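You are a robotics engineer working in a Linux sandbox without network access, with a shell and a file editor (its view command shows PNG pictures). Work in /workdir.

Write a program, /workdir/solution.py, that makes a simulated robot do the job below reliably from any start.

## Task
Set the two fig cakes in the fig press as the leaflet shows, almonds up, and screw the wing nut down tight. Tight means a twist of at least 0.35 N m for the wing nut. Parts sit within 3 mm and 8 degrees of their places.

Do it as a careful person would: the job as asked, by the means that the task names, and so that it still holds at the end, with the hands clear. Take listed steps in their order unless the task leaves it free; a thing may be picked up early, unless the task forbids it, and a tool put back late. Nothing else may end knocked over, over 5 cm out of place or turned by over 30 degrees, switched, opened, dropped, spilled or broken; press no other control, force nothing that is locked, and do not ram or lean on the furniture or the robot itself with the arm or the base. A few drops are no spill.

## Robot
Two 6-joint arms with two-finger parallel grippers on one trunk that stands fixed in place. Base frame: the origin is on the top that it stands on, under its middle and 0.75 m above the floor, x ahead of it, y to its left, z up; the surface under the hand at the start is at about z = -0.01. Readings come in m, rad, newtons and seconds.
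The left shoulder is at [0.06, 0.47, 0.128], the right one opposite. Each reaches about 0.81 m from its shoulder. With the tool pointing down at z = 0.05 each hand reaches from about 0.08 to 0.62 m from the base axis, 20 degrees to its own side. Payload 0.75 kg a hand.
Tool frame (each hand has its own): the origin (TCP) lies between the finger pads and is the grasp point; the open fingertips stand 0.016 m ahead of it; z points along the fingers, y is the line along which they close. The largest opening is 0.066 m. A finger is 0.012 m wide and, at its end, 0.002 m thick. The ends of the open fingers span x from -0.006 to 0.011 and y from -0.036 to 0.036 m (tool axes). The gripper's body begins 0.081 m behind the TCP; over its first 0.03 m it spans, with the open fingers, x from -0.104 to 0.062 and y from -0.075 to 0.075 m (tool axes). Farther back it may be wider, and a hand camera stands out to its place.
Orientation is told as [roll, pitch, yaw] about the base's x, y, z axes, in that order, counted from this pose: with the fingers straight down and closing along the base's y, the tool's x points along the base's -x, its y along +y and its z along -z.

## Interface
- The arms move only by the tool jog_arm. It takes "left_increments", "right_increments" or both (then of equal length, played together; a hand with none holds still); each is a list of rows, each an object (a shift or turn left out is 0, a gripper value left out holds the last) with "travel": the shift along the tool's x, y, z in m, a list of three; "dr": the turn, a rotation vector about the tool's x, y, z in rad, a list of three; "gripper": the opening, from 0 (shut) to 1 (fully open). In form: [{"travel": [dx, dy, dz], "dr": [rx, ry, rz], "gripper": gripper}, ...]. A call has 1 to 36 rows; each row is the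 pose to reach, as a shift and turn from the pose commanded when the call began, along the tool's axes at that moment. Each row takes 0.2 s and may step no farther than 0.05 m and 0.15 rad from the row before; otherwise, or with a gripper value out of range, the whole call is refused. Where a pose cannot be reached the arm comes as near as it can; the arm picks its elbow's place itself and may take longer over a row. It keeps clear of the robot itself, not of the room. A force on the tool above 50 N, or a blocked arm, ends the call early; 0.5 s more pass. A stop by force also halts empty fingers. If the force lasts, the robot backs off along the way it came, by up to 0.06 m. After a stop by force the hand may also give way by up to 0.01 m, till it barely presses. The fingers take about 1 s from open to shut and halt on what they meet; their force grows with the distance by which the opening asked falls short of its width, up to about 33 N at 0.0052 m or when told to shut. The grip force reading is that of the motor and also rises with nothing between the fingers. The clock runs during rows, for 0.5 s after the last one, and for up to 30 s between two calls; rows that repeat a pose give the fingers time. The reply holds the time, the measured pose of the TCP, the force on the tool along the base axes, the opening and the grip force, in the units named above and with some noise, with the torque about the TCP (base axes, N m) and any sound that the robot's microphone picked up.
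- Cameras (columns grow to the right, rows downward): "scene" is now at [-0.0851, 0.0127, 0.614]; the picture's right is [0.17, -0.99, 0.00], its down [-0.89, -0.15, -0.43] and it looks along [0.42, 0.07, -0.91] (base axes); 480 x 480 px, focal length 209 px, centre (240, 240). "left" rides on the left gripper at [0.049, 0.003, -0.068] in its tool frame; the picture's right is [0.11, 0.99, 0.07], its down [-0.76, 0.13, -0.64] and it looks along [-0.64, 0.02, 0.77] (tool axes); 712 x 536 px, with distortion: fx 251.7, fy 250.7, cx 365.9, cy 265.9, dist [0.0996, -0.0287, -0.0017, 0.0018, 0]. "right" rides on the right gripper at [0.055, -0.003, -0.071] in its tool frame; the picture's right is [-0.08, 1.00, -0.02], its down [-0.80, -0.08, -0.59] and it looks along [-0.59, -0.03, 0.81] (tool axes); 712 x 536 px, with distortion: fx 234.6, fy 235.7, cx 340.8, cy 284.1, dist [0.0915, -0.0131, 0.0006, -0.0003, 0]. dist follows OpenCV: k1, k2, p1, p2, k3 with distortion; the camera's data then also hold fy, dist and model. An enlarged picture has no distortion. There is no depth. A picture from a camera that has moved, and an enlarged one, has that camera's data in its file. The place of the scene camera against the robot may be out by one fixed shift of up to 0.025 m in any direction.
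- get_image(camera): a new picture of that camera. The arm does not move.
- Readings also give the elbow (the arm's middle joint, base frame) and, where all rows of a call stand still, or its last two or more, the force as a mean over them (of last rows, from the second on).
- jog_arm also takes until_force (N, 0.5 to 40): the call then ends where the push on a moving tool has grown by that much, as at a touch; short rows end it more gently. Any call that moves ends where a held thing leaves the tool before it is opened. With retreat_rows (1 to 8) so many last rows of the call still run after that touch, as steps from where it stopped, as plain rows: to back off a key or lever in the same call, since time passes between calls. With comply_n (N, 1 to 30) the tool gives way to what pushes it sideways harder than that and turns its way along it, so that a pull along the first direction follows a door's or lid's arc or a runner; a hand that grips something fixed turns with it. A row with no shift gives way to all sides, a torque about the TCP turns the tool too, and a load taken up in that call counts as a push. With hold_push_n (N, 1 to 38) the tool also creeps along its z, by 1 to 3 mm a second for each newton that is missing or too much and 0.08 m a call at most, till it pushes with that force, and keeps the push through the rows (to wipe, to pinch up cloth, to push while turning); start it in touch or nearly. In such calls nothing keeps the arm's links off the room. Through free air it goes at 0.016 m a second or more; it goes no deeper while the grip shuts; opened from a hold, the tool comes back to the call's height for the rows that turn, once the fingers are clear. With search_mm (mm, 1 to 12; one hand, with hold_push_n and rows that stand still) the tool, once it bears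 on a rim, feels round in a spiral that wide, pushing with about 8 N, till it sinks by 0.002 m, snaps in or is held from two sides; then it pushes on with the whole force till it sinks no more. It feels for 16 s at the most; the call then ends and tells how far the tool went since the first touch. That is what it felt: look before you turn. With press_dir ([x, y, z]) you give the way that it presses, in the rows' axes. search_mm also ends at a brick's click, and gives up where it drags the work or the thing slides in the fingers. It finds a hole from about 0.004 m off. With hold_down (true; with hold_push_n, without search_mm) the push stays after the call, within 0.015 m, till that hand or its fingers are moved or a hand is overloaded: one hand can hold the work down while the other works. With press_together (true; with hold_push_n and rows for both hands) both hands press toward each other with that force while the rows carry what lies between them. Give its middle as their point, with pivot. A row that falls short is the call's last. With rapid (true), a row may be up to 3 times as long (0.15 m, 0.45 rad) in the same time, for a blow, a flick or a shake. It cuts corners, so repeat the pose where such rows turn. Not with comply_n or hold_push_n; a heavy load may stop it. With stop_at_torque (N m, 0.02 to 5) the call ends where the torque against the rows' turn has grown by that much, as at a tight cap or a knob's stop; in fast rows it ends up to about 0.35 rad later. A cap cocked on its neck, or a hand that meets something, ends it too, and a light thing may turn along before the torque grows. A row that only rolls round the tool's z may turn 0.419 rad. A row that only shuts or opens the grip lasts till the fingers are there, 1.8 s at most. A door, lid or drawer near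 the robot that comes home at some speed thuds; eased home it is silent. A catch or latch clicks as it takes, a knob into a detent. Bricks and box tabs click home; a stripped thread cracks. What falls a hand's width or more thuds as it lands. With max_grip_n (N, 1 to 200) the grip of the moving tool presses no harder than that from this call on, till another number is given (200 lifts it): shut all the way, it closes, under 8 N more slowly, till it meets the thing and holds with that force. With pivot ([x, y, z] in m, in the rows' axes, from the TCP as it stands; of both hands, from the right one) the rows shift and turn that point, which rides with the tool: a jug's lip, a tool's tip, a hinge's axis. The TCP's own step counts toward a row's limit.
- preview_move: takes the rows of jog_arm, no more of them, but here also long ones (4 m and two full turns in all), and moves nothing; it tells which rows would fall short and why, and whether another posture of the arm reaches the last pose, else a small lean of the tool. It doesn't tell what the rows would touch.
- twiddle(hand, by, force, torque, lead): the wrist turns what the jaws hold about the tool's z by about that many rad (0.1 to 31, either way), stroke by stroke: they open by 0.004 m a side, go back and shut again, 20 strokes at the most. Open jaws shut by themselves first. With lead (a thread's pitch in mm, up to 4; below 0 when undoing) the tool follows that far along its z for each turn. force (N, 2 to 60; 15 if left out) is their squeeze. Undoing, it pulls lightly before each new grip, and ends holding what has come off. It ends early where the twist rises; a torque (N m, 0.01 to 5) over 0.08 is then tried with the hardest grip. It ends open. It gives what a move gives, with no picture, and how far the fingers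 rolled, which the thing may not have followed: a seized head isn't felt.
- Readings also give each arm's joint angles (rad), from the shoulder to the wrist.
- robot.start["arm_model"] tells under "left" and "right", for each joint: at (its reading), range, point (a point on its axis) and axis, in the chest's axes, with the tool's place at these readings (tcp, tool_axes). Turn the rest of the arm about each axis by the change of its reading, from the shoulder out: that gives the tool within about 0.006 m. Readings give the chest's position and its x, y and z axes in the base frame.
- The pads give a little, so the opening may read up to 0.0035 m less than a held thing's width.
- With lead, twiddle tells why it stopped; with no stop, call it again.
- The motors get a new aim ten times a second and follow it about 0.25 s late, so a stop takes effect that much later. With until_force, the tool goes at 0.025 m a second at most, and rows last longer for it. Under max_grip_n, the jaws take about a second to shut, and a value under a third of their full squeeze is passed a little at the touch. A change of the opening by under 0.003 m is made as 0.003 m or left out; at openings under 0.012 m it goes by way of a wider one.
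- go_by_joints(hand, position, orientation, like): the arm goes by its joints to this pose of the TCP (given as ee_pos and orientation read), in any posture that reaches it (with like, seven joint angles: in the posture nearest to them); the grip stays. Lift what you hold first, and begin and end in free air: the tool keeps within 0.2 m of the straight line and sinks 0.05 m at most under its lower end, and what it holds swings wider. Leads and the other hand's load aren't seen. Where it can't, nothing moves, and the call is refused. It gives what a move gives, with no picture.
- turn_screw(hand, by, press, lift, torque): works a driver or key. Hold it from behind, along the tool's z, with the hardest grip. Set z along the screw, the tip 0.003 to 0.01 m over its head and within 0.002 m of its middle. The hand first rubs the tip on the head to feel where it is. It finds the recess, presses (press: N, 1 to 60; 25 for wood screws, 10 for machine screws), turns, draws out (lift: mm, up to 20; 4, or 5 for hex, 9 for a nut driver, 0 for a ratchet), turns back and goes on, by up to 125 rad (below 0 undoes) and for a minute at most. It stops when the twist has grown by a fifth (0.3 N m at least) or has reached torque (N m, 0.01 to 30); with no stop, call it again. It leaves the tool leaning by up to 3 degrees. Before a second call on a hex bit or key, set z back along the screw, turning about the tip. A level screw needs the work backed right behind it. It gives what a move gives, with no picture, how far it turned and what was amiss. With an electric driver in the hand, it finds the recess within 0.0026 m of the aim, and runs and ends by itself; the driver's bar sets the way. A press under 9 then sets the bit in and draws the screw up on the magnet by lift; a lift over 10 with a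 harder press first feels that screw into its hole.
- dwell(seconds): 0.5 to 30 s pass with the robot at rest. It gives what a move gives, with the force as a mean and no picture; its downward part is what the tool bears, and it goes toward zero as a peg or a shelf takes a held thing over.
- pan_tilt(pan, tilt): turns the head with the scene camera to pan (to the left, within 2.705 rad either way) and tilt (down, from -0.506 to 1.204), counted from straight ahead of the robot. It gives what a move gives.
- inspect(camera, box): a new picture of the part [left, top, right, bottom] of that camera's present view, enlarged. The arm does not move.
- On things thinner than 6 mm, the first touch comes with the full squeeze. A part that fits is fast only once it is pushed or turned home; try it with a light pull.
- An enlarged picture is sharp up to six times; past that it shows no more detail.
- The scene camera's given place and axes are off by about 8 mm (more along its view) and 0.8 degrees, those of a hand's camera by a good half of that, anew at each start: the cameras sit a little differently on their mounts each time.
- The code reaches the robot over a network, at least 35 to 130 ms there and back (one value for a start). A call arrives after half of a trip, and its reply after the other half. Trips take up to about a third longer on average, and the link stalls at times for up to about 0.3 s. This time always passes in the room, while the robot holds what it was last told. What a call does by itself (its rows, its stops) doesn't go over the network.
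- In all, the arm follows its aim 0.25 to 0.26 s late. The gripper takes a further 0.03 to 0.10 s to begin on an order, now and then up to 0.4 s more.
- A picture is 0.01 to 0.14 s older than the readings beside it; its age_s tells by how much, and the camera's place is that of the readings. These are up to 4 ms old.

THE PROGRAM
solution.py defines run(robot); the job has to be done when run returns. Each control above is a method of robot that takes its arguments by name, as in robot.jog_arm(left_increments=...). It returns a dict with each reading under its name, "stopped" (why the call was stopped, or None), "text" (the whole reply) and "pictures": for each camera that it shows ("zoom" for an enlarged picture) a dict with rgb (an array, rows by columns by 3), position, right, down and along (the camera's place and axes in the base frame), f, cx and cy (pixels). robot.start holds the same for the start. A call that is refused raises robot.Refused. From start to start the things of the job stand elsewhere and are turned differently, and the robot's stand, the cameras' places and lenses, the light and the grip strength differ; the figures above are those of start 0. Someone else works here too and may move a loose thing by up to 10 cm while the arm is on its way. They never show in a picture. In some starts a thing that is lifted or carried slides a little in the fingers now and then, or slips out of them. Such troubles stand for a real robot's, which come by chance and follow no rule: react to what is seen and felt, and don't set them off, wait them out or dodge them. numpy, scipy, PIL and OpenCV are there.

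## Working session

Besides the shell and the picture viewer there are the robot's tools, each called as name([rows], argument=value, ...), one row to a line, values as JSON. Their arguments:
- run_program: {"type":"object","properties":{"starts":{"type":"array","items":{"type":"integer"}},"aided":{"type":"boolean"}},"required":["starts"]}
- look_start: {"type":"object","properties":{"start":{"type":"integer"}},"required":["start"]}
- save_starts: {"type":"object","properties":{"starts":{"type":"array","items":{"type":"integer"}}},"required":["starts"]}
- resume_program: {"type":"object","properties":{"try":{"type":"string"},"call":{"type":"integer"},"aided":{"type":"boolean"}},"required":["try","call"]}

Start 0 reads:
clock: 0.0
left_ee_pos: [0.368, 0.3078, 0.2725]
left_orientation: [0.007, 0.009, 0.0]
left_force: [-0.2, -0.2, -1.0]
left_wrist_torque: [-0.02, -0.04, 0.01]
left_grip_width: 0.066
left_finger_force: 0.1
left_joint angles: [0.485, -0.019, 0.0, 1.447, -0.002, 1.728, 0.483]
left_elbow: [0.1071, 0.4449, 0.4291]
right_ee_pos: [0.2888, -0.005, 0.2081]
right_orientation: [-0.016, 0.008, 0.004]
right_force: [-0.3, 0.5, -0.2]
right_wrist_torque: [0.04, 0.0, -0.02]
right_grip_width: 0.066
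right_finger_force: 0.0
right_joint angles: [1.114, 0.674, 0.0, 0.618, 0.002, 1.868, 1.11]
right_elbow: [0.163, -0.2599, 0.325]
chest position: [-0.0001, -0.0001, 0.1278]
chest axes: [[1.0, 0.0001, 0.0], [-0.0001, 1.0, 0.0], [0.0, 0.0, 1.0]]
head pan, tilt: [0.168, 1.131]
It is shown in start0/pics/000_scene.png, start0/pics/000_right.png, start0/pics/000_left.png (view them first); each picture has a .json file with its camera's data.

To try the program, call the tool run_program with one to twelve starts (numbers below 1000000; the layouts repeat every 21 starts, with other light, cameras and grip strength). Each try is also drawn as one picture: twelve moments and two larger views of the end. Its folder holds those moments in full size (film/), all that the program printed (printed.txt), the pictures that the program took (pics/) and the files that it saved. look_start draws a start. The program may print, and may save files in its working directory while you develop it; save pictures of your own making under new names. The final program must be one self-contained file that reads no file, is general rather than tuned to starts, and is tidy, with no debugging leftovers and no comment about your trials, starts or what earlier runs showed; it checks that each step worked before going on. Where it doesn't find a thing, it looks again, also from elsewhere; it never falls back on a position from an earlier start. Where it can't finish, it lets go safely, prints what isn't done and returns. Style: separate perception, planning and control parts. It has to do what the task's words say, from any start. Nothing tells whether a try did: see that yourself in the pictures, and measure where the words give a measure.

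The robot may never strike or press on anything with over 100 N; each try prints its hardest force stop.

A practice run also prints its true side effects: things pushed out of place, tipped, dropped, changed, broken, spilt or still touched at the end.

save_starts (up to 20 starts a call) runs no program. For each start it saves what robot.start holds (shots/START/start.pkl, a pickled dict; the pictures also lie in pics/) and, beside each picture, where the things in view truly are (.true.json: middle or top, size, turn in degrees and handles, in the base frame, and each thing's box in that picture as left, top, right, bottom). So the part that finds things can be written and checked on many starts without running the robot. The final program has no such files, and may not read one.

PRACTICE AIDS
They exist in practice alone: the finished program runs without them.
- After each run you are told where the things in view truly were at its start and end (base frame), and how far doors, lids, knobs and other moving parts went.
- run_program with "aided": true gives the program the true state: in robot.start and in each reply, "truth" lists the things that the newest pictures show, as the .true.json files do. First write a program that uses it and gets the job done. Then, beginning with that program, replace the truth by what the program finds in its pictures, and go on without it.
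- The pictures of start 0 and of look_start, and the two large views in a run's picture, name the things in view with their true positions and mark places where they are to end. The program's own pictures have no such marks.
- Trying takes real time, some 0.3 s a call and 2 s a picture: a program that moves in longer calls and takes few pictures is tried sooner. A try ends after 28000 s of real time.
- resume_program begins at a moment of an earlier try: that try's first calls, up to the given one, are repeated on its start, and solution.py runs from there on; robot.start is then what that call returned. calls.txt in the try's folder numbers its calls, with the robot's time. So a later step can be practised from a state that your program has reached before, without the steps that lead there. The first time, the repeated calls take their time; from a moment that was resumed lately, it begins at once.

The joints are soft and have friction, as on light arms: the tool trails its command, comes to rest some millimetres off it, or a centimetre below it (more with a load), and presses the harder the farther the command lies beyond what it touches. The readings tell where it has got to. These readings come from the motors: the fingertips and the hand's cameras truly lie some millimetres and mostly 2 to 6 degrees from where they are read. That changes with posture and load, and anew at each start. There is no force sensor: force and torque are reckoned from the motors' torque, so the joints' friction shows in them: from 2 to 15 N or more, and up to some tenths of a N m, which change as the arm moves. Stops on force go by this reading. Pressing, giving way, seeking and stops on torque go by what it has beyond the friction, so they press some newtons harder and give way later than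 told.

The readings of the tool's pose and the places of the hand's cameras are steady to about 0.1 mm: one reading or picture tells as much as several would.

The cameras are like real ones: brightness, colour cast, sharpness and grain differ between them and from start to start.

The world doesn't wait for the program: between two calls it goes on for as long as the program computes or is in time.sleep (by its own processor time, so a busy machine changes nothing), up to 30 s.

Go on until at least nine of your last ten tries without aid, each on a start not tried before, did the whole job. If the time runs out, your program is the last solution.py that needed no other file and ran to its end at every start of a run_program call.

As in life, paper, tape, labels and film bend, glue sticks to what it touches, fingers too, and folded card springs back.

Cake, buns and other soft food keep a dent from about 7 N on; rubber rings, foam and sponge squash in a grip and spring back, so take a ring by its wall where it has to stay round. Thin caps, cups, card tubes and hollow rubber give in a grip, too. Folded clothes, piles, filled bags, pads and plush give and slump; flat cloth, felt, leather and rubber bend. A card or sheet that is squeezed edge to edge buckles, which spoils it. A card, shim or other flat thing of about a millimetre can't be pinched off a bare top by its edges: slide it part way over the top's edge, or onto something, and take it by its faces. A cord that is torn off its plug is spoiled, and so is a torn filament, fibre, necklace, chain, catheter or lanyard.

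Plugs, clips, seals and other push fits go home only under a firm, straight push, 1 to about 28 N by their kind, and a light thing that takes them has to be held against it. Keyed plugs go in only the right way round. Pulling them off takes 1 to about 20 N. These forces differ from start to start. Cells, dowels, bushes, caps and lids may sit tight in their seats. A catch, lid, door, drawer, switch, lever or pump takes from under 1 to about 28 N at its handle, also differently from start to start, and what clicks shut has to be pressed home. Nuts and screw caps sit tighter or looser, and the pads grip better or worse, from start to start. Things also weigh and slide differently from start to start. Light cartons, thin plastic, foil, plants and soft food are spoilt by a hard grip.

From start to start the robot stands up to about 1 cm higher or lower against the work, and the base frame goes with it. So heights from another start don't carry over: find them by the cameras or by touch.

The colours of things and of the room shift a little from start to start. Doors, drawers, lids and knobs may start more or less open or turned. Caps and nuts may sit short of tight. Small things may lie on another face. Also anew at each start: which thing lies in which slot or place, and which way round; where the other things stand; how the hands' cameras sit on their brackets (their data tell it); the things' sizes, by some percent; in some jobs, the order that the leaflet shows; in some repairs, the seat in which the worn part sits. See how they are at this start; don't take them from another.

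```bash
cd /workdir && ls -laR . | head -50 && cat start0/pics/*.json && nproc && python3 -c "import cv2, numpy, scipy; print(cv2.__version__, numpy.__version__, scipy.__version__)"
```

```text
.:
total 16
drwxr-xr-x  4 agent agent 4096 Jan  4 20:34 .
drwxr-xr-x 22 root  root  4096 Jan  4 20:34 ..
drwxr-xr-x  2 agent agent 4096 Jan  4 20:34 pics
drwxr-xr-x  3 agent agent 4096 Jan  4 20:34 start0

./pics:
total 8
drwxr-xr-x 2 agent agent 4096 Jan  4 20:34 .
drwxr-xr-x 4 agent agent 4096 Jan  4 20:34 ..

./start0:
total 12
drwxr-xr-x 3 agent agent 4096 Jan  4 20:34 .
drwxr-xr-x 4 agent agent 4096 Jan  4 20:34 ..
drwxr-xr-x 2 agent agent 4096 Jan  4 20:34 pics

./start0/pics:
total 1400
drwxr-xr-x 2 agent agent   4096 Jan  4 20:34 .
drwxr-xr-x 3 agent agent   4096 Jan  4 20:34 ..
-rw-r--r-- 1 agent agent    277 Jan  1  1970 000_left.json
-rw-r--r-- 1 agent agent 483800 Jan  1  1970 000_left.png
-rw-r--r-- 1 agent agent    278 Jan  1  1970 000_right.json
-rw-r--r-- 1 agent agent 565697 Jan  1  1970 000_right.png
-rw-r--r-- 1 agent agent    198 Jan  1  1970 000_scene.json
-rw-r--r-- 1 agent agent 355299 Jan  1  1970 000_scene.png
{"position": [0.3197, 0.311, 0.3418], "right": [-0.1126, 0.9917, -0.0619], "down": [0.7624, 0.1261, 0.6347], "along": [0.6372, 0.0243, -0.7703], "f": 251.7, "cx": 365.9, "cy": 265.9, "fy": 250.7, "dist": [0.0996, -0.0287, -0.0017, 0.0018, 0], "model": "radial", "age_s": 0.025}{"position": [0.2346, -0.0072, 0.2789], "right": [0.0766, 0.9971, -0.0009], "down": [0.8087, -0.0616, 0.585], "along": [0.5833, -0.0456, -0.811], "f": 234.6, "cx": 340.8, "cy": 284.1, "fy": 235.7, "dist": [0.0915, -0.0131, 0.0006, -0.0003, 0], "model": "radial", "age_s": 0.046}{"position": [-0.0851, 0.0127, 0.614], "right": [0.1677, -0.9858, 0.0], "down": [-0.8922, -0.1518, -0.4253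], "along": [0.4193, 0.0713, -0.9051], "f": 209.1, "cx": 240.0, "cy": 240.0, "age_s": 0.037}2
4.12.0 2.3.5 1.16.1
```

View /workdir/start0/pics/000_scene.png

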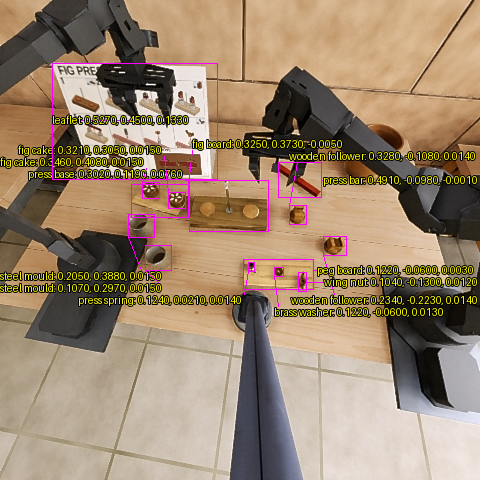

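View /workdir/start0/pics/000_right.png

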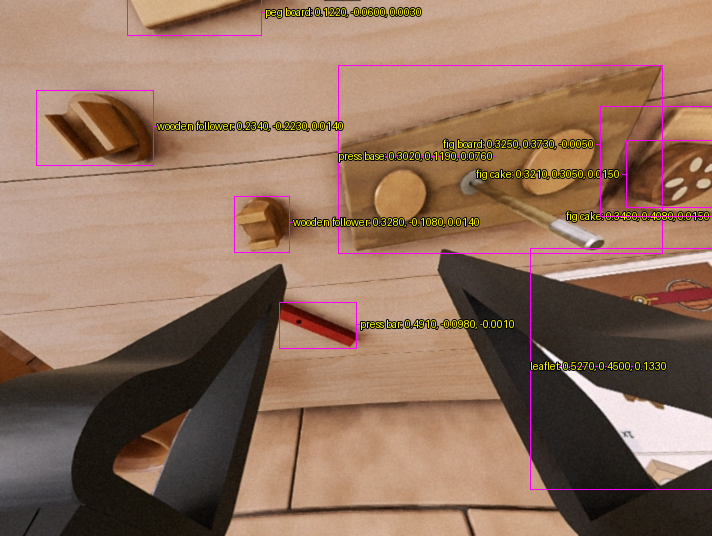

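View /workdir/start0/pics/000_left.png

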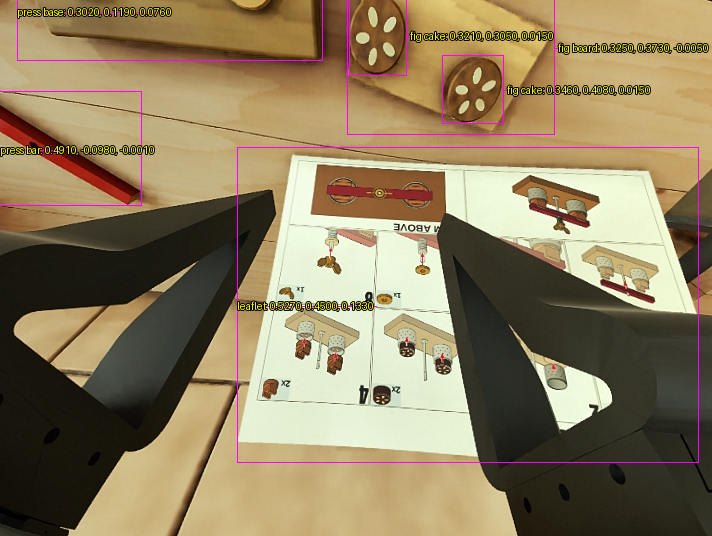

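save_starts(starts=[0,1,2,3,4,5,6,7,8,9,10,11,12,13,14,15,16,17,18,19])

```text
shots/0: start.pkl, pics/000_scene.true.json, pics/000_right.true.json, pics/000_left.true.json
shots/1: start.pkl, pics/000_scene.true.json, pics/000_right.true.json, pics/000_left.true.json
shots/2: start.pkl, pics/000_scene.true.json, pics/000_right.true.json, pics/000_left.true.json
shots/3: start.pkl, pics/000_scene.true.json, pics/000_right.true.json, pics/000_left.true.json
shots/4: start.pkl, pics/000_scene.true.json, pics/000_right.true.json, pics/000_left.true.json
shots/5: start.pkl, pics/000_scene.true.json, pics/000_right.true.json, pics/000_left.true.json
shots/6: start.pkl, pics/000_scene.true.json, pics/000_right.true.json, pics/000_left.true.json
shots/7: start.pkl, pics/000_scene.true.json, pics/000_right.true.json, pics/000_left.true.json
shots/8: start.pkl, pics/000_scene.true.json, pics/000_right.true.json, pics/000_left.true.json
shots/9: start.pkl, pics/000_scene.true.json, pics/000_right.true.json, pics/000_left.true.json
shots/10: start.pkl, pics/000_scene.true.json, pics/000_right.true.json, pics/000_left.true.json
shots/11: start.pkl, pics/000_scene.true.json, pics/000_right.true.json, pics/000_left.true.json
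shots/12: start.pkl, pics/000_scene.true.json, pics/000_right.true.json, pics/000_left.true.json
shots/13: start.pkl, pics/000_scene.true.json, pics/000_right.true.json, pics/000_left.true.json
shots/14: start.pkl, pics/000_scene.true.json, pics/000_right.true.json, pics/000_left.true.json
shots/15: start.pkl, pics/000_scene.true.json, pics/000_right.true.json, pics/000_left.true.json
shots/16: start.pkl, pics/000_scene.true.json, pics/000_right.true.json, pics/000_left.true.json
shots/17: start.pkl, pics/000_scene.true.json, pics/000_right.true.json, pics/000_left.true.json
shots/18: start.pkl, pics/000_scene.true.json, pics/000_right.true.json, pics/000_left.true.json
shots/19: start.pkl, pics/000_scene.true.json, pics/000_right.true.json, pics/000_left.true.json
```

```bash
cd /workdir && ls -R shots | head -40; cat shots/0/pics/*scene*.true.json; free -g
```

```text
shots:
0
1
10
11
12
13
14
15
16
17
18
19
2
3
4
5
6
7
8
9

shots/0:
pics
start.pkl

shots/0/pics:
000_left.json
000_left.png
000_left.true.json
000_right.json
000_right.png
000_right.true.json
000_scene.json
000_scene.png
000_scene.true.json

shots/1:
pics
start.pkl
{"time_s": 0.0, "things": [{"name": "press base", "centre": [0.302, 0.119, 0.076], "size": [0.254, 0.112, 0.17], "yaw": -84.0, "tilt": 0, "foot_top_z": [-0.01, 0.161], "box": [189, 180, 268, 231]}, {"name": "steel mould", "centre": [0.205, 0.388, 0.015], "size": [0.06, 0.06, 0.049], "yaw": -125.0, "tilt": 0, "foot_top_z": [-0.01, 0.039], "box": [128, 214, 154, 237]}, {"name": "fig cake", "centre": [0.346, 0.408, 0.015], "size": [0.051, 0.051, 0.028], "yaw": 51.0, "tilt": 0, "foot_top_z": [0.0, 0.029], "box": [142, 182, 159, 198]}, {"name": "wooden follower", "centre": [0.328, -0.108, 0.014], "size": [0.052, 0.052, 0.047], "yaw": -84.0, "tilt":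 0, "foot_top_z": [-0.01, 0.037], "box": [289, 205, 306, 224]}, {"name": "steel mould", "centre": [0.107, 0.297, 0.015], "size": [0.06, 0.06, 0.049], "yaw": -99.0, "tilt": 0, "foot_top_z": [-0.01, 0.039], "box": [145, 245, 171, 270]}, {"name": "fig cake", "centre": [0.321, 0.305, 0.015], "size": [0.051, 0.051, 0.028], "yaw": -9.0, "tilt": 0, "foot_top_z": [0.0, 0.029], "box": [168, 192, 185, 208]}, {"name": "wooden follower", "centre": [0.234, -0.223, 0.014], "size": [0.052, 0.052, 0.047], "yaw": 12.0, "tilt": 0, "foot_top_z": [-0.01, 0.037], "box": [323, 236, 346, 255]}, {"name": "press bar", "centre": [0.491, -0.098, -0.001], "size": [0.203, 0.02, 0.018], "yaw": -126.0, "tilt": 0, "foot_top_z": [-0.01, 0.009], "box": [278, 162, 321, 197]}, {"name": "press spring", "centre": [0.124, 0.021, 0.014], "size": [0.018, 0.017, 0.031], "yaw": 63.0, "tilt": 0, "foot_top_z": [-0.002, 0.029], "box": [248, 262, 254, 271]}, {"name": "brass washer", "centre": [0.122, -0.06, 0.013], "size": [0.026, 0.025, 0.005], "yaw": 80.0, "tilt": 0, "foot_top_z": [0.011, 0.016], "box": [274, 267, 283, 276]}, {"name": "wing nut", "centre": [0.104, -0.13, 0.012], "size": [0.055, 0.02, 0.026], "yaw": -176.0, "tilt": 0, "foot_top_z": [-0.002, 0.025], "box": [298, 272, 306, 291]}, {"name": "peg board", "centre": [0.122, -0.06, 0.003], "size": [0.203, 0.081, 0.024], "yaw": -83.0, "tilt": 0, "foot_top_z": [-0.01, 0.015], "box": [243, 259, 313, 289]}, {"name": "leaflet", "centre": [0.527, 0.45, 0.133], "size": [0.453, 0.208, 0.286], "yaw": -84.0, "tilt": 0, "foot_top_z": [-0.01, 0.276], "box": [52, 63, 217, 179]}, {"name": "fig board", "centre": [0.325, 0.373, -0.005], "size": [0.181, 0.088, 0.01], "yaw": -99.0, "tilt": 0, "foot_top_z": [-0.01, 0.0], "box": [131, 184, 188, 217]}]}               total        used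        free      shared  buff/cache   available
Mem:               3           0           3           0           0           3
Swap:              0           0           0
```

```bash
cd /workdir && python3 -c "
import pickle, numpy as np
s=pickle.load(open('shots/0/start.pkl','rb'))
for k,v in s.items():
    if k=='pictures':
        for c,p in v.items(): print(c,{kk:(vv if kk!='rgb' else vv.shape) for kk,vv in p.items()})
    else: print(k,':',v)
"
python3 - <<'E'
import json,pickle
for i in range(20):
    t=json.load(open(f'/workdir/shots/{i}/pics/000_scene.true.json'))['things']
    s=pickle.load(open(f'/workdir/shots/{i}/start.pkl','rb'))
    print(i, s['left_ee_pos'], s['right_ee_pos'], ' | '.join(f"{x['name'].split()[-1][:5]} {x['centre'][0]:.2f},{x['centre'][1]:.2f},{x['yaw']:.0f}" + (f" T{x['tilt']}" if x['tilt'] else '') for x in t))
E
```

```text
stopped : None
text : clock: 0.0
left_ee_pos: [0.368, 0.3078, 0.2725]
left_orientation: [0.007, 0.009, 0.0]
left_force: [-0.2, -0.2, -1.0]
left_wrist_torque: [-0.02, -0.04, 0.01]
left_grip_width: 0.066
left_finger_force: 0.1
left_joint angles: [0.485, -0.019, 0.0, 1.447, -0.002, 1.728, 0.483]
left_elbow: [0.1071, 0.4449, 0.4291]
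right_ee_pos: [0.2888, -0.005, 0.2081]
right_orientation: [-0.016, 0.008, 0.004]
right_force: [-0.3, 0.5, -0.2]
right_wrist_torque: [0.04, 0.0, -0.02]
right_grip_width: 0.066
right_finger_force: 0.0
right_joint angles: [1.114, 0.674, 0.0, 0.618, 0.002, 1.868, 1.11]
right_elbow: [0.163, -0.2599, 0.325]
chest position: [-0.0001, -0.0001, 0.1278]
chest axes: [[1.0, 0.0001, 0.0], [-0.0001, 1.0, 0.0], [0.0, 0.0, 1.0]]
head pan, tilt: [0.168, 1.131]
clock : 0.0
left_ee_pos : [0.368, 0.3078, 0.2725]
left_orientation : [0.007, 0.009, 0.0]
left_force : [-0.2, -0.2, -1.0]
left_wrist_torque : [-0.02, -0.04, 0.01]
left_grip_width : 0.066
left_finger_force : 0.1
left_joint angles : [0.485, -0.019, 0.0, 1.447, -0.002, 1.728, 0.483]
left_elbow : [0.1071, 0.4449, 0.4291]
right_ee_pos : [0.2888, -0.005, 0.2081]
right_orientation : [-0.016, 0.008, 0.004]
right_force : [-0.3, 0.5, -0.2]
right_wrist_torque : [0.04, 0.0, -0.02]
right_grip_width : 0.066
right_finger_force : 0.0
right_joint angles : [1.114, 0.674, 0.0, 0.618, 0.002, 1.868, 1.11]
right_elbow : [0.163, -0.2599, 0.325]
chest position : [-0.0001, -0.0001, 0.1278]
chest axes : [[1.0, 0.0001, 0.0], [-0.0001, 1.0, 0.0], [0.0, 0.0, 1.0]]
head pan, tilt : [0.168, 1.131]
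scene {'position': array([-0.0851,  0.0127,  0.614 ]), 'right': array([ 0.1677, -0.9858,  0.    ]), 'down': array([-0.8922, -0.1518, -0.4253]), 'along': array([ 0.4193,  0.0713, -0.9051]), 'f': 209.1, 'cx': 240.0, 'cy': 240.0, 'age_s': 0.037, 'rgb': (480, 480, 3)}
right {'position': array([ 0.2346, -0.0072,  0.2789]), 'right': array([ 7.660e-02,  9.971e-01, -9.000e-04]), 'down': array([ 0.8087, -0.0616,  0.585 ]), 'along': array([ 0.5833, -0.0456, -0.811 ]), 'f': 234.6, 'cx': 340.8, 'cy': 284.1, 'fy': 235.7, 'dist': array([ 0.0915, -0.0131,  0.0006, -0.0003,  0.    ]), 'model': 'radial', 'age_s': 0.046, 'rgb': (536, 712, 3)}
left {'position': array([0.3197, 0.311 , 0.3418]), 'right': array([-0.1126,  0.9917, -0.0619]), 'down': array([0.7624, 0.1261, 0.6347]), 'along': array([ 0.6372,  0.0243, -0.7703]), 'f': 251.7, 'cx': 365.9, 'cy': 265.9, 'fy': 250.7, 'dist': array([ 0.0996, -0.0287, -0.0017,  0.0018,  0.    ]), 'model': 'radial', 'age_s': 0.025, 'rgb': (536, 712, 3)}
arm_model : {'left': {'at': [0.48555, -0.0199, 0.0, 1.44618, -0.00157, 1.72718, 0.48381], 'range': [[-3.05433, 3.05433], [-1.81514, 1.22173], [0.0, 0.0], [0.03491, 3.10669], [-3.05433, 3.05433], [-1.8326, 2.19911], [-3.05433, 3.05433]], 'point': [[0.06, 0.47, -0.048], [0.06, 0.47, 0.0], [0.06, 0.47, 0.0], [0.1074, 0.445, 0.3012], [0.2824, 0.3526, 0.3299], [0.37, 0.3064, 0.3443], [0.3689, 0.3072, 0.2396]], 'axis': [[0.0, 0.0, -1.0], [0.4667, 0.8844, 0.0], [0.0, 0.0, 0.0], [0.4667, 0.8844, 0.0], [-0.8752, 0.4618, -0.144], [0.4665, 0.8845, 0.0015], [0.0099, -0.0069, 0.9999]], 'slides': [False, False, False, False, False, False, False], 'tcp': [0.3681, 0.3078, 0.1446], 'tool_axes': [[-1.0, 0.0007, 0.0091], [0.0007, 1.0, 0.0069], [-0.0091, 0.0069, -0.9999]]}, 'right': {'at': [1.11352, 0.67387, 0.0, 0.6182, 0.00087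, 1.86768, 1.10985], 'range': [[-3.05433, 3.05433], [-1.81514, 1.22173], [0.0, 0.0], [0.03491, 3.10669], [-3.05433, 3.05433], [-1.8326, 2.19911], [-3.05433, 3.05433]], 'point': [[0.06, -0.47, -0.048], [0.06, -0.47, 0.0], [0.06, -0.47, 0.0], [0.1632, -0.2603, 0.1973], [0.2481, -0.0878, 0.2523], [0.2905, -0.0015, 0.2798], [0.2896, -0.0032, 0.1751]], 'axis': [[0.0, 0.0, 1.0], [-0.8972, 0.4415, 0.0], [0.0, 0.0, 0.0], [-0.8972, 0.4415, 0.0], [0.4245, 0.8626, 0.2751], [-0.8974, 0.4413, 0.0009], [-0.0088, -0.016, -0.9998]], 'slides': [False, False, False, False, False, False, False], 'tcp': [0.2889, -0.0047, 0.0801], 'tool_axes': [[-1.0, -0.003, 0.0081], [-0.0031, 0.9999, -0.016], [-0.008, -0.016, -0.9998]]}}
0 [0.368, 0.3078, 0.2725] [0.2888, -0.005, 0.2081] base 0.30,0.12,-84 | mould 0.20,0.39,-125 | cake 0.35,0.41,51 | follo 0.33,-0.11,-84 | mould 0.11,0.30,-99 | cake 0.32,0.30,-9 | follo 0.23,-0.22,12 | bar 0.49,-0.10,-126 | sprin 0.12,0.02,63 | washe 0.12,-0.06,80 | nut 0.10,-0.13,-176 | board 0.12,-0.06,-83 | leafl 0.53,0.45,-84 | board 0.33,0.37,-99
1 [0.2851, 0.3898, 0.2755] [0.3947, -0.4713, 0.2026] base 0.20,0.14,-78 | mould 0.31,-0.14,-54 | cake 0.20,-0.16,131 | follo 0.12,0.34,-106 | mould 0.32,-0.06,-68 | cake 0.20,-0.25,70 | follo 0.03,0.32,10 | bar 0.41,-0.09,-93 | sprin 0.30,0.47,153 | washe 0.29,0.41,-77 | nut 0.32,0.33,109 | board 0.29,0.41,-75 | leafl 0.48,0.51,-73 | crock 0.54,-0.24,-89 | board 0.20,-0.20,-72
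2 [0.3206, 0.269, 0.2865] [0.283, -0.053, 0.2444] base 0.31,0.10,-103 | mould 0.28,-0.06,-128 | cake 0.39,0.39,149 | follo 0.22,0.31,-114 | mould 0.15,0.27,-98 | cake 0.34,0.30,53 | follo 0.29,-0.20,-39 | bar 0.44,-0.10,-80 | sprin 0.18,-0.05,136 | washe 0.17,-0.13,-92 | nut 0.14,-0.20,33 | board 0.17,-0.13,-93 | board 0.37,0.35,-110 | leafl 0.66,0.29,-97
3 [0.4247, 0.3375, 0.2158] [0.3502, -0.0413, 0.2141] base 0.17,0.05,-101 | mould 0.07,0.31,-128 | cake 0.01,-0.15,-87 | follo 0.24,-0.14,-138 | mould 0.18,0.25,-118 | cake 0.04,-0.25,-148 | follo 0.17,-0.31,-32 | bar 0.32,-0.20,-105 | sprin 0.32,0.33,-128 | washe 0.33,0.25,101 | nut 0.34,0.15,6 | leafl 0.57,0.29,-111 | board 0.33,0.25,-88 | board 0.03,-0.19,-74 | crock 0.40,-0.46,-150
4 [0.2975, 0.2942, 0.287] [0.2884, -0.0047, 0.2122] base 0.21,0.05,-106 | mould 0.20,0.37,-50 | cake 0.11,-0.20,-155 | follo 0.31,-0.09,-101 | mould 0.21,-0.23,-123 | cake 0.07,-0.29,14 | follo 0.13,0.27,10 | bar 0.44,-0.12,-78 | sprin 0.39,0.36,-121 | washe 0.36,0.32,91 | nut 0.35,0.26,50 | board 0.36,0.32,-100 | board 0.10,-0.23,-97 | leafl 0.61,0.32,-91 | crock 0.43,-0.37,-83
5 [0.3425, 0.0802, 0.2102] [0.402, -0.2842, 0.2113] base 0.14,0.02,-95 | mould 0.12,0.33,-62 | cake 0.31,0.24,-8 | follo 0.28,-0.10,-109 | mould 0.09,0.23,-134 | cake 0.30,0.15,9 | follo 0.23,-0.26,-39 | bar 0.33,-0.17,-99 | sprin 0.13,-0.17,-115 | washe 0.13,-0.24,-106 | nut 0.13,-0.30,-37 | crock 0.41,-0.46,-145 | board 0.30,0.19,-80 | leafl 0.50,0.33,-92 | board 0.13,-0.24,-91
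6 [0.2893, 0.3025, 0.3362] [0.2887, 0.0066, 0.2097] base 0.26,0.09,-89 | mould 0.08,0.31,-93 | cake 0.29,0.47,3 | follo 0.23,-0.15,-134 | mould 0.17,0.33,-115 | cake 0.27,0.38,-73 | follo 0.36,-0.10,18 | bar 0.49,-0.03,-98 | sprin 0.10,-0.10,-35 | washe 0.09,-0.16,-76 | nut 0.07,-0.24,-117 | board 0.09,-0.16,-85 | board 0.28,0.42,-86 | leafl 0.54,0.46,-95
7 [0.3575, 0.3085, 0.2734] [0.2879, -0.0175, 0.2147] base 0.18,0.08,-98 | mould 0.04,0.31,-62 | cake 0.21,-0.21,111 | follo 0.31,-0.08,-85 | mould 0.25,0.32,-66 | cake 0.20,-0.13,126 | follo 0.39,-0.21,-6 | bar 0.39,-0.04,-104 | sprin 0.36,0.22,104 | washe 0.35,0.26,104 | nut 0.34,0.33,-53 | board 0.35,0.26,92 | board 0.20,-0.17,91 | leafl 0.58,0.35,-92 | crock 0.58,-0.28,-77
8 [0.3756, 0.2872, 0.252] [0.2824, -0.0578, 0.2671] base 0.22,0.07,-95 | mould 0.10,0.31,-55 | cake 0.16,-0.14,153 | follo 0.17,0.33,-91 | mould 0.31,-0.15,-77 | cake 0.16,-0.23,48 | follo 0.30,-0.24,-49 | bar 0.39,-0.12,-102 | sprin 0.32,0.42,88 | washe 0.33,0.35,85 | nut 0.35,0.28,94 | leafl 0.52,0.39,-100 | board 0.33,0.35,-81 | board 0.15,-0.18,-87
9 [0.326, 0.2606, 0.2191] [0.3516, -0.0302, 0.2161] base 0.27,0.06,-103 | mould 0.09,0.33,-64 | cake 0.15,-0.29,-132 | follo 0.34,-0.14,-130 | mould 0.27,0.30,-54 | cake 0.22,-0.21,163 | follo 0.43,-0.20,-25 | bar 0.47,-0.06,-89 | sprin 0.45,0.23,-59 | washe 0.45,0.32,66 | nut 0.45,0.37,158 | board 0.45,0.32,82 | board 0.18,-0.25,61 | leafl 0.67,0.29,-87
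10 [0.343, 0.0772, 0.2113] [0.3441, -0.2364, 0.2342] base 0.14,0.03,-103 | mould 0.18,0.30,-85 | cake 0.31,0.32,-24 | follo 0.29,-0.06,-146 | mould 0.28,0.08,-108 | cake 0.27,0.23,103 | follo 0.30,-0.26,-65 | bar 0.41,-0.13,-100 | sprin 0.09,-0.17,-102 | washe 0.05,-0.23,55 | nut 0.02,-0.31,-21 | leafl 0.47,0.27,-99 | board 0.29,0.27,-99 | crock 0.48,-0.49,-50 | board 0.05,-0.23,-113
11 [0.2957, 0.1934, 0.2579] [0.3476, -0.0587, 0.2132] base 0.16,-0.00,-96 | mould 0.17,0.34,-139 | cake 0.03,-0.21,78 | follo 0.27,-0.18,-126 | mould 0.14,0.25,-100 | cake -0.03,-0.30,35 | follo 0.19,-0.27,-13 | bar 0.38,-0.14,-123 | sprin 0.26,0.30,-16 | washe 0.29,0.25,99 | nut 0.32,0.20,106 | board 0.29,0.25,-81 | leafl 0.50,0.27,-107
12 [0.3757, 0.1801, 0.2113] [0.3313, -0.1205, 0.2117] base 0.23,0.04,-109 | mould 0.23,0.38,-141 | cake 0.45,0.26,-107 | follo 0.29,-0.13,-144 | mould 0.28,0.27,-104 | cake 0.42,0.17,-89 | follo 0.30,-0.24,5 | bar 0.44,-0.12,-71 | sprin 0.14,-0.12,36 | washe 0.11,-0.20,85 | nut 0.10,-0.26,-47 | board 0.45,0.23,-96 | leafl 0.65,0.23,-112 | board 0.11,-0.20,-113 | crock 0.46,-0.50,-117
13 [0.352, 0.4177, 0.2826] [0.3953, -0.471, 0.203] base 0.26,0.10,-83 | mould 0.19,-0.23,-108 | cake 0.29,0.37,83 | follo 0.21,-0.12,-100 | mould 0.19,0.32,-81 | cake 0.33,0.30,-92 | follo 0.10,0.34,-15 | bar 0.39,-0.09,-114 | sprin 0.12,-0.10,14 | washe 0.10,-0.17,94 | nut 0.07,-0.22,68 | crock 0.52,-0.37,-104 | leafl 0.54,0.38,-79 | board 0.31,0.34,-88
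14 [0.2864, 0.2076, 0.3175] [0.2847, -0.0442, 0.2297] base 0.21,0.11,-93 | mould 0.31,-0.10,-125 | cake 0.36,0.40,-19 | follo 0.22,0.35,-147 | mould 0.11,0.30,-86 | cake 0.35,0.33,107 | follo 0.31,-0.18,9 | bar 0.42,-0.09,-88 | sprin 0.18,-0.06,-171 | washe 0.18,-0.14,-107 | nut 0.18,-0.22,-45 | board 0.18,-0.14,-89 | board 0.35,0.36,-93 | leafl 0.57,0.37,-97
15 [0.367, 0.198, 0.2191] [0.3132, -0.1623, 0.219] base 0.24,0.06,-80 | mould 0.04,0.20,-48 | cake 0.34,0.36,-88 | follo 0.36,-0.13,-107 | mould 0.35,-0.22,-82 | cake 0.29,0.28,153 | follo 0.15,0.26,-33 | bar 0.43,-0.05,-95 | sprin 0.24,-0.17,168 | washe 0.24,-0.26,96 | nut 0.23,-0.34,-92 | board 0.24,-0.26,-95 | board 0.31,0.32,-95 | leafl 0.53,0.40,-68 | crock 0.64,-0.34,-118
16 [0.3134, 0.2768, 0.2712] [0.3515, -0.03, 0.2094] base 0.21,0.09,-100 | mould 0.16,0.35,-85 | cake 0.15,-0.14,-152 | follo 0.25,0.31,-92 | mould 0.28,-0.09,-85 | cake 0.12,-0.24,54 | follo 0.28,-0.21,-34 | bar 0.43,-0.10,-152 | sprin 0.42,0.42,-45 | washe 0.38,0.39,47 | nut 0.35,0.31,-110 | board 0.38,0.39,-120 | leafl 0.56,0.31,-105 | board 0.14,-0.20,-95
17 [0.3008, 0.1856, 0.2979] [0.2845, -0.0471, 0.2477] base 0.12,0.05,-85 | mould 0.04,0.29,-42 | cake 0.25,0.40,36 | follo 0.28,0.00,-108 | mould 0.11,0.34,-97 | cake 0.27,0.29,18 | follo 0.36,-0.15,-7 | bar 0.42,-0.02,-31 | sprin 0.16,-0.14,2 | washe 0.17,-0.20,96 | nut 0.16,-0.28,-141 | board 0.17,-0.20,-83 | board 0.26,0.36,-95 | leafl 0.43,0.48,-84 | crock 0.59,-0.27,-45
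18 [0.2882, -0.0052, 0.2149] [0.3306, -0.2553, 0.2653] base 0.27,-0.04,-88 | mould 0.10,0.23,-89 | cake 0.29,0.29,-142 | follo 0.36,-0.17,-59 | mould 0.10,0.12,-118 | cake 0.34,0.22,-42 | follo 0.41,-0.31,-14 | bar 0.50,-0.26,-90 | sprin 0.23,-0.25,-168 | washe 0.23,-0.31,79 | nut 0.20,-0.38,-83 | board 0.23,-0.31,-94 | board 0.34,0.25,-59 | leafl 0.59,0.28,-74
19 [0.2881, 0.2056, 0.3127] [0.3436, -0.0796, 0.2074] base 0.26,0.06,-66 | mould 0.42,-0.26,-68 | cake 0.37,0.36,-44 | follo 0.27,0.32,-65 | mould 0.32,-0.10,-114 | cake 0.42,0.27,133 | follo 0.10,0.30,-49 | bar 0.45,-0.06,-120 | sprin 0.23,-0.12,-35 | washe 0.22,-0.20,-82 | nut 0.21,-0.27,-132 | board 0.22,-0.20,-88 | board 0.39,0.31,-71 | crock 0.63,-0.28,-81 | leafl 0.59,0.41,-84
```

```bash
cd /workdir && python3 - <<'E'
import cv2, numpy as np
ims=[cv2.imread(f'shots/{i}/pics/000_scene.png')[40:340,20:460] for i in range(12)]
cv2.imwrite('pics/m1.png',np.vstack([np.hstack(ims[i*3:i*3+3]) for i in range(4)]))
E
```

```text
(no output)
```

View /workdir/pics/m1.png

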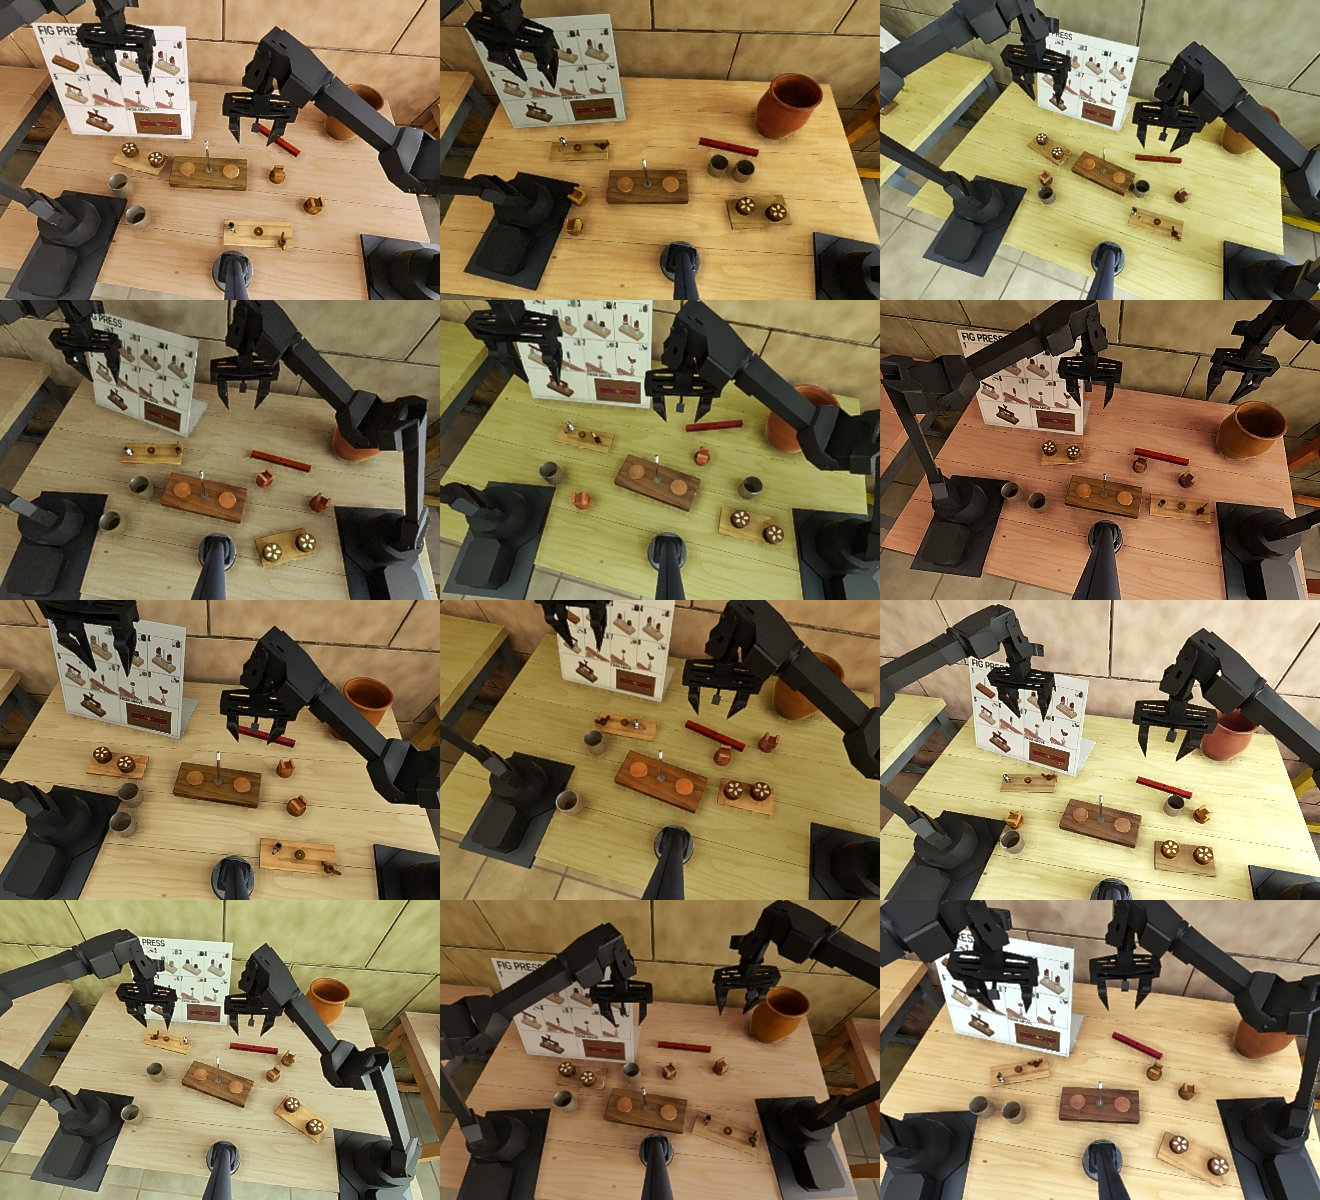

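```bash
cd /workdir && cat > solution.py <<'E'
import numpy as np, pickle
def run(robot):
    s=robot.start
    print(s['truth'])
    r=robot.go_by_joints(hand='left',position=[0.15,0.72,0.25],orientation=[0,0,1.2])
    print(r['text'])
    r=robot.get_image(camera='scene')
    print(r['text']); print(r.keys())
    tr=r['truth']
    print(tr)
    th = tr['things'] if isinstance(tr,dict) and 'things' in tr else tr
    if isinstance(th,dict): th=th['scene']
    if isinstance(th,dict): th=th['things']
    for t in th:
        b=t['box']
        if isinstance(b,dict): b=b['scene']
        cx,cy=(b[0]+b[2])/2,(b[1]+b[3])/2; h=max(b[2]-b[0],b[3]-b[1],30)/2+4
        z=robot.inspect(camera='scene',box=[int(cx-h),int(cy-h),int(cx+h),int(cy+h)])
        print(t['name'],z['text'][:300],{k:(v if k!='rgb' else v.shape) for k,v in z['pictures']['zoom'].items()})
        if t['name']=='leaflet':
            for dx in (-1,1):
                for dy in (-1,1):
                    c=(cx+dx*h*0.45,cy+dy*h*0.4); hh=h*0.55
                    robot.inspect(camera='scene',box=[int(c[0]-hh),int(c[1]-hh),int(c[0]+hh),int(c[1]+hh)])
E
```

```text
(no output)
```

run_program(starts=[1], aided=true)

```text
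start 1: the program crashed; ended at 3 s after 2 calls; force stops 0; side effects: none; picture: runs/002_start1/film.png
truly, at the start (base frame, m): press base middle [0.202, 0.14, 0.075], turned -78.0 degrees; steel mould middle [0.314, -0.142, 0.015], turned -54.0 degrees; fig cake middle [0.196, -0.159, 0.015], turned 131.0 degrees; wooden follower middle [0.121, 0.34, 0.014], turned -106.0 degrees; steel mould middle [0.316, -0.063, 0.015], turned -68.0 degrees; fig cake middle [0.195, -0.246, 0.015], turned 70.0 degrees; wooden follower middle [0.03, 0.318, 0.014], turned 10.0 degrees; press bar middle [0.409, -0.091, 0.0], turned -93.0 degrees; press spring middle [0.303, 0.465, 0.014], turned 153.0 degrees; brass washer middle [0.291, 0.41, 0.014], turned -77.0 degrees; wing nut middle [0.319, 0.33, 0.012], turned 109.0 degrees; peg board middle [0.291, 0.41, 0.003], turned -75.0 degrees; leaflet middle [0.484, 0.513, 0.121], turned -73.0 degrees; stoneware crock middle [0.539, -0.238, 0.067], turned -89.0 degrees; fig board middle [0.195, -0.203, -0.004], turned -72.0 degrees
truly, at the end (base frame, m): press base middle [0.202, 0.14, 0.075], turned -78.0 degrees; steel mould middle [0.314, -0.142, 0.015], turned -54.0 degrees; fig cake middle [0.196, -0.159, 0.015], turned 131.0 degrees; wooden follower middle [0.121, 0.34, 0.014], turned -106.0 degrees; steel mould middle [0.316, -0.063, 0.015], turned -68.0 degrees; fig cake middle [0.195, -0.246, 0.015], turned 70.0 degrees; wooden follower middle [0.03, 0.318, 0.014], turned 10.0 degrees; press bar middle [0.409, -0.091, 0.0], turned -93.0 degrees; press spring middle [0.303, 0.465, 0.014], turned 153.0 degrees; brass washer middle [0.291, 0.41, 0.014], turned -77.0 degrees; wing nut middle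 [0.319, 0.33, 0.012], turned 109.0 degrees; stoneware crock middle [0.539, -0.238, 0.067], turned -89.0 degrees; fig board middle [0.195, -0.203, -0.004], turned -72.0 degrees; peg board middle [0.291, 0.41, 0.003], turned -75.0 degrees; leaflet middle [0.484, 0.513, 0.121], turned -73.0 degrees
 'pictures'])
[{'name': 'press base', 'centre': [0.202, 0.14, 0.075], 'size': [0.25, 0.11, 0.167], 'yaw': -78.0, 'tilt': 0, 'foot_top_z': [-0.009, 0.158]}, {'name': 'steel mould', 'centre': [0.314, -0.142, 0.015], 'size': [0.059, 0.059, 0.048], 'yaw': -54.0, 'tilt': 0, 'foot_top_z': [-0.009, 0.039]}, {'name': 'fig cake', 'centre': [0.196, -0.159, 0.015], 'size': [0.05, 0.05, 0.028], 'yaw': 131.0, 'tilt': 0, 'foot_top_z': [0.001, 0.029]}, {'name': 'wooden follower', 'centre': [0.121, 0.34, 0.014], 'size': [0.051, 0.051, 0.046], 'yaw': -106.0, 'tilt': 0, 'foot_top_z': [-0.009, 0.037]}, {'name': 'steel mould', 'centre': [0.316, -0.063, 0.015], 'size': [0.059, 0.059, 0.048], 'yaw': -68.0, 'tilt': 0, 'foot_top_z': [-0.009, 0.039]}, {'name': 'fig cake', 'centre': [0.195, -0.246, 0.015], 'size': [0.05, 0.05, 0.028], 'yaw': 70.0, 'tilt': 0, 'foot_top_z': [0.001, 0.029]}, {'name': 'wooden follower', 'centre': [0.03, 0.318, 0.014], 'size': [0.051, 0.051, 0.046], 'yaw': 10.0, 'tilt': 0, 'foot_top_z': [-0.009, 0.037]}, {'name': 'press bar', 'centre': [0.409, -0.091, 0.0], 'size': [0.2, 0.02, 0.018], 'yaw': -93.0, 'tilt': 0, 'foot_top_z': [-0.009, 0.009]}, {'name': 'press spring', 'centre': [0.303, 0.465, 0.014], 'size': [0.018, 0.017, 0.03], 'yaw': 153.0, 'tilt': 0, 'foot_top_z': [-0.001, 0.029]}, {'name': 'brass washer', 'centre': [0.291, 0.41, 0.014], 'size': [0.026, 0.025, 0.005], 'yaw': -77.0, 'tilt': 0, 'foot_top_z': [0.011, 0.016]}, {'name': 'wing nut', 'centre': [0.319, 0.33, 0.012],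 'size': [0.054, 0.02, 0.026], 'yaw': 109.0, 'tilt': 0, 'foot_top_z': [-0.001, 0.025]}, {'name': 'stoneware crock', 'centre': [0.539, -0.238, 0.067], 'size': [0.168, 0.168, 0.151], 'yaw': -89.0, 'tilt': 0, 'foot_top_z': [-0.009, 0.142]}, {'name': 'fig board', 'centre': [0.195, -0.203, -0.004], 'size': [0.179, 0.094, 0.01], 'yaw': -72.0, 'tilt': 0, 'foot_top_z': [-0.009, 0.001]}, {'name': 'peg board', 'centre': [0.291, 0.41, 0.003], 'size': [0.2, 0.08, 0.024], 'yaw': -75.0, 'tilt': 0, 'foot_top_z': [-0.009, 0.015]}, {'name': 'leaflet', 'centre': [0.484, 0.513, 0.121], 'size': [0.412, 0.189, 0.26], 'yaw': -73.0, 'tilt': 0, 'foot_top_z': [-0.009, 0.251]}]
Traceback (most recent call last):
  File "solution.py", line 15, in run
    b=t['box']
      ~^^^^^^^
KeyError: 'box'
```

```bash
cd /workdir && head -c 3500 runs/002_start1/printed.txt; ls -R runs/002_start1; cat runs/002_start1/calls.txt; cat > solution.py <<'E'
import numpy as np, pickle
def proj(p,X):
    d=np.array(X)-p['position']; z=d@p['along']
    return p['cx']+p['f']*(d@p['right'])/z, p['cy']+p['f']*(d@p['down'])/z, z
def run(robot):
    s=robot.start
    r=robot.go_by_joints(hand='left',position=[0.15,0.72,0.25],orientation=[0,0,1.2])
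    r=robot.get_image(camera='scene')
    p=r['pictures']['scene']
    for t in r['truth']:
        cx,cy,z=proj(p,t['centre']); h=max(max(t['size'])*0.6*p['f']/z,12)
        z=robot.inspect(camera='scene',box=[int(cx-h),int(cy-h),int(cx+h),int(cy+h)])
        print(t['name'],h,z['text'][:300],{k:(v if k!='rgb' else v.shape) for k,v in z['pictures']['zoom'].items()})
        if t['name']=='leaflet':
            for dx in (-1,1):
                for dy in (-1,1):
                    c=(cx+dx*h*0.45,cy+dy*h*0.3); hh=h*0.5
                    robot.inspect(camera='scene',box=[int(c[0]-hh),int(c[1]-hh),int(c[0]+hh),int(c[1]+hh)])
E
```

```text
[{'name': 'press base', 'centre': [0.202, 0.14, 0.075], 'size': [0.25, 0.11, 0.167], 'yaw': -78.0, 'tilt': 0, 'foot_top_z': [-0.009, 0.158]}, {'name': 'steel mould', 'centre': [0.314, -0.142, 0.015], 'size': [0.059, 0.059, 0.048], 'yaw': -54.0, 'tilt': 0, 'foot_top_z': [-0.009, 0.039]}, {'name': 'fig cake', 'centre': [0.196, -0.159, 0.015], 'size': [0.05, 0.05, 0.028], 'yaw': 131.0, 'tilt': 0, 'foot_top_z': [0.001, 0.029]}, {'name': 'wooden follower', 'centre': [0.121, 0.34, 0.014], 'size': [0.051, 0.051, 0.046], 'yaw': -106.0, 'tilt': 0, 'foot_top_z': [-0.009, 0.037]}, {'name': 'steel mould', 'centre': [0.316, -0.063, 0.015], 'size': [0.059, 0.059, 0.048], 'yaw': -68.0, 'tilt': 0, 'foot_top_z': [-0.009, 0.039]}, {'name': 'fig cake', 'centre': [0.195, -0.246, 0.015], 'size': [0.05, 0.05, 0.028], 'yaw': 70.0, 'tilt': 0, 'foot_top_z': [0.001, 0.029]}, {'name': 'wooden follower', 'centre': [0.03, 0.318, 0.014], 'size': [0.051, 0.051, 0.046], 'yaw': 10.0, 'tilt': 0, 'foot_top_z': [-0.009, 0.037]}, {'name': 'press bar', 'centre': [0.409, -0.091, 0.0], 'size': [0.2, 0.02, 0.018], 'yaw': -93.0, 'tilt': 0, 'foot_top_z': [-0.009, 0.009]}, {'name':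 'press spring', 'centre': [0.303, 0.465, 0.014], 'size': [0.018, 0.017, 0.03], 'yaw': 153.0, 'tilt': 0, 'foot_top_z': [-0.001, 0.029]}, {'name': 'brass washer', 'centre': [0.291, 0.41, 0.014], 'size': [0.026, 0.025, 0.005], 'yaw': -77.0, 'tilt': 0, 'foot_top_z': [0.011, 0.016]}, {'name': 'wing nut', 'centre': [0.319, 0.33, 0.012], 'size': [0.054, 0.02, 0.026], 'yaw': 109.0, 'tilt': 0, 'foot_top_z': [-0.001, 0.025]}, {'name': 'peg board', 'centre': [0.291, 0.41, 0.003], 'size': [0.2, 0.08, 0.024], 'yaw': -75.0, 'tilt': 0, 'foot_top_z': [-0.009, 0.015]}, {'name': 'leaflet', 'centre': [0.484, 0.513, 0.121], 'size': [0.412, 0.189, 0.26], 'yaw': -73.0, 'tilt': 0, 'foot_top_z': [-0.009, 0.251]}, {'name': 'stoneware crock', 'centre': [0.539, -0.238, 0.067], 'size': [0.168, 0.168, 0.151], 'yaw': -89.0, 'tilt': 0, 'foot_top_z': [-0.009, 0.142]}, {'name': 'fig board', 'centre': [0.195, -0.203, -0.004], 'size': [0.179, 0.094, 0.01], 'yaw': -72.0, 'tilt': 0, 'foot_top_z': [-0.009, 0.001]}]
clock: 2.6
left_ee_pos: [0.1514, 0.7187, 0.2495]
left_orientation: [0.0, 0.003, 1.201]
left_force: [0.5, 0.2, 4.1]
left_wrist_torque: [-0.21, 0.0, -0.01]
left_grip_width: 0.0661
left_finger_force: 0.1
left_joint angles: [-1.218, -0.305, 0.0, 1.819, 0.0, 1.634, -0.017]
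left_elbow: [0.0481, 0.4381, 0.432]
right_ee_pos: [0.3947, -0.471, 0.2026]
right_orientation: [-0.002, 0.016, 0.002]
right_force: [1.2, 1.1, 0.5]
right_wrist_torque: [-0.09, 0.07, -0.03]
right_grip_width: 0.0661
right_finger_force: 0.0
right_joint angles: [-0.002, -0.066, 0.0, 1.733, -0.002, 1.491, -0.003]
right_elbow: [0.1001, -0.47, 0.4311]
chest position: [0.0001, -0.0, 0.128]
chest axes: [[1.0, 0.0, 0.0], [0.0, 1.0, 0.0], [0.0, 0.0, 1.0]]
head pan, tilt: [0.239, 1.189]
taken
dict_keys(['stopped', 'text', 'taken', 'truth', 'pictures'])
[{'name': 'press base', 'centre': [0.202, 0.14, 0.075], 'size': [0.25, 0.11, 0.167], 'yaw': -78.0, 'tilt': 0, 'foot_top_z': [-0.009, 0.158]}, {'name': 'steel mould', 'centre': [0.314, -0.142, 0.015], 'size': [0.059, 0.059, 0.048], 'yaw': -54.0, 'tilt': 0, 'foot_top_z': [-0.009, 0.039]}, {'name': 'fig cake', 'centre': [0.196, -0.159, 0.015], 'size': [0.05, 0.05, 0.028], 'yaw': 131.0, 'tilt': 0, 'foot_top_z': [0.001, 0.029]}, {'name': 'wooden follower', 'centre': [0.121, 0.34, 0.014], 'size': [0.051, 0.051, 0.046], 'yaw': -106.0, 'truns/002_start1:
calls.txt
film
film.png
pics
printed.txt
solution.py

runs/002_start1/film:
00_0s.png
01_0s.png
02_0s.png
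03_3s.png
04_3s.png
05_3s.png
06_3s.png
07_3s.png
08_3s.png
09_3s.png
10_3s.png
11_3s.png

runs/002_start1/pics:
000_left.json
000_left.png
000_right.json
000_right.png
000_scene.json
000_scene.png
002_scene.json
002_scene.png
1 2.6 s go_by_joints
2 2.7 s get_image
```

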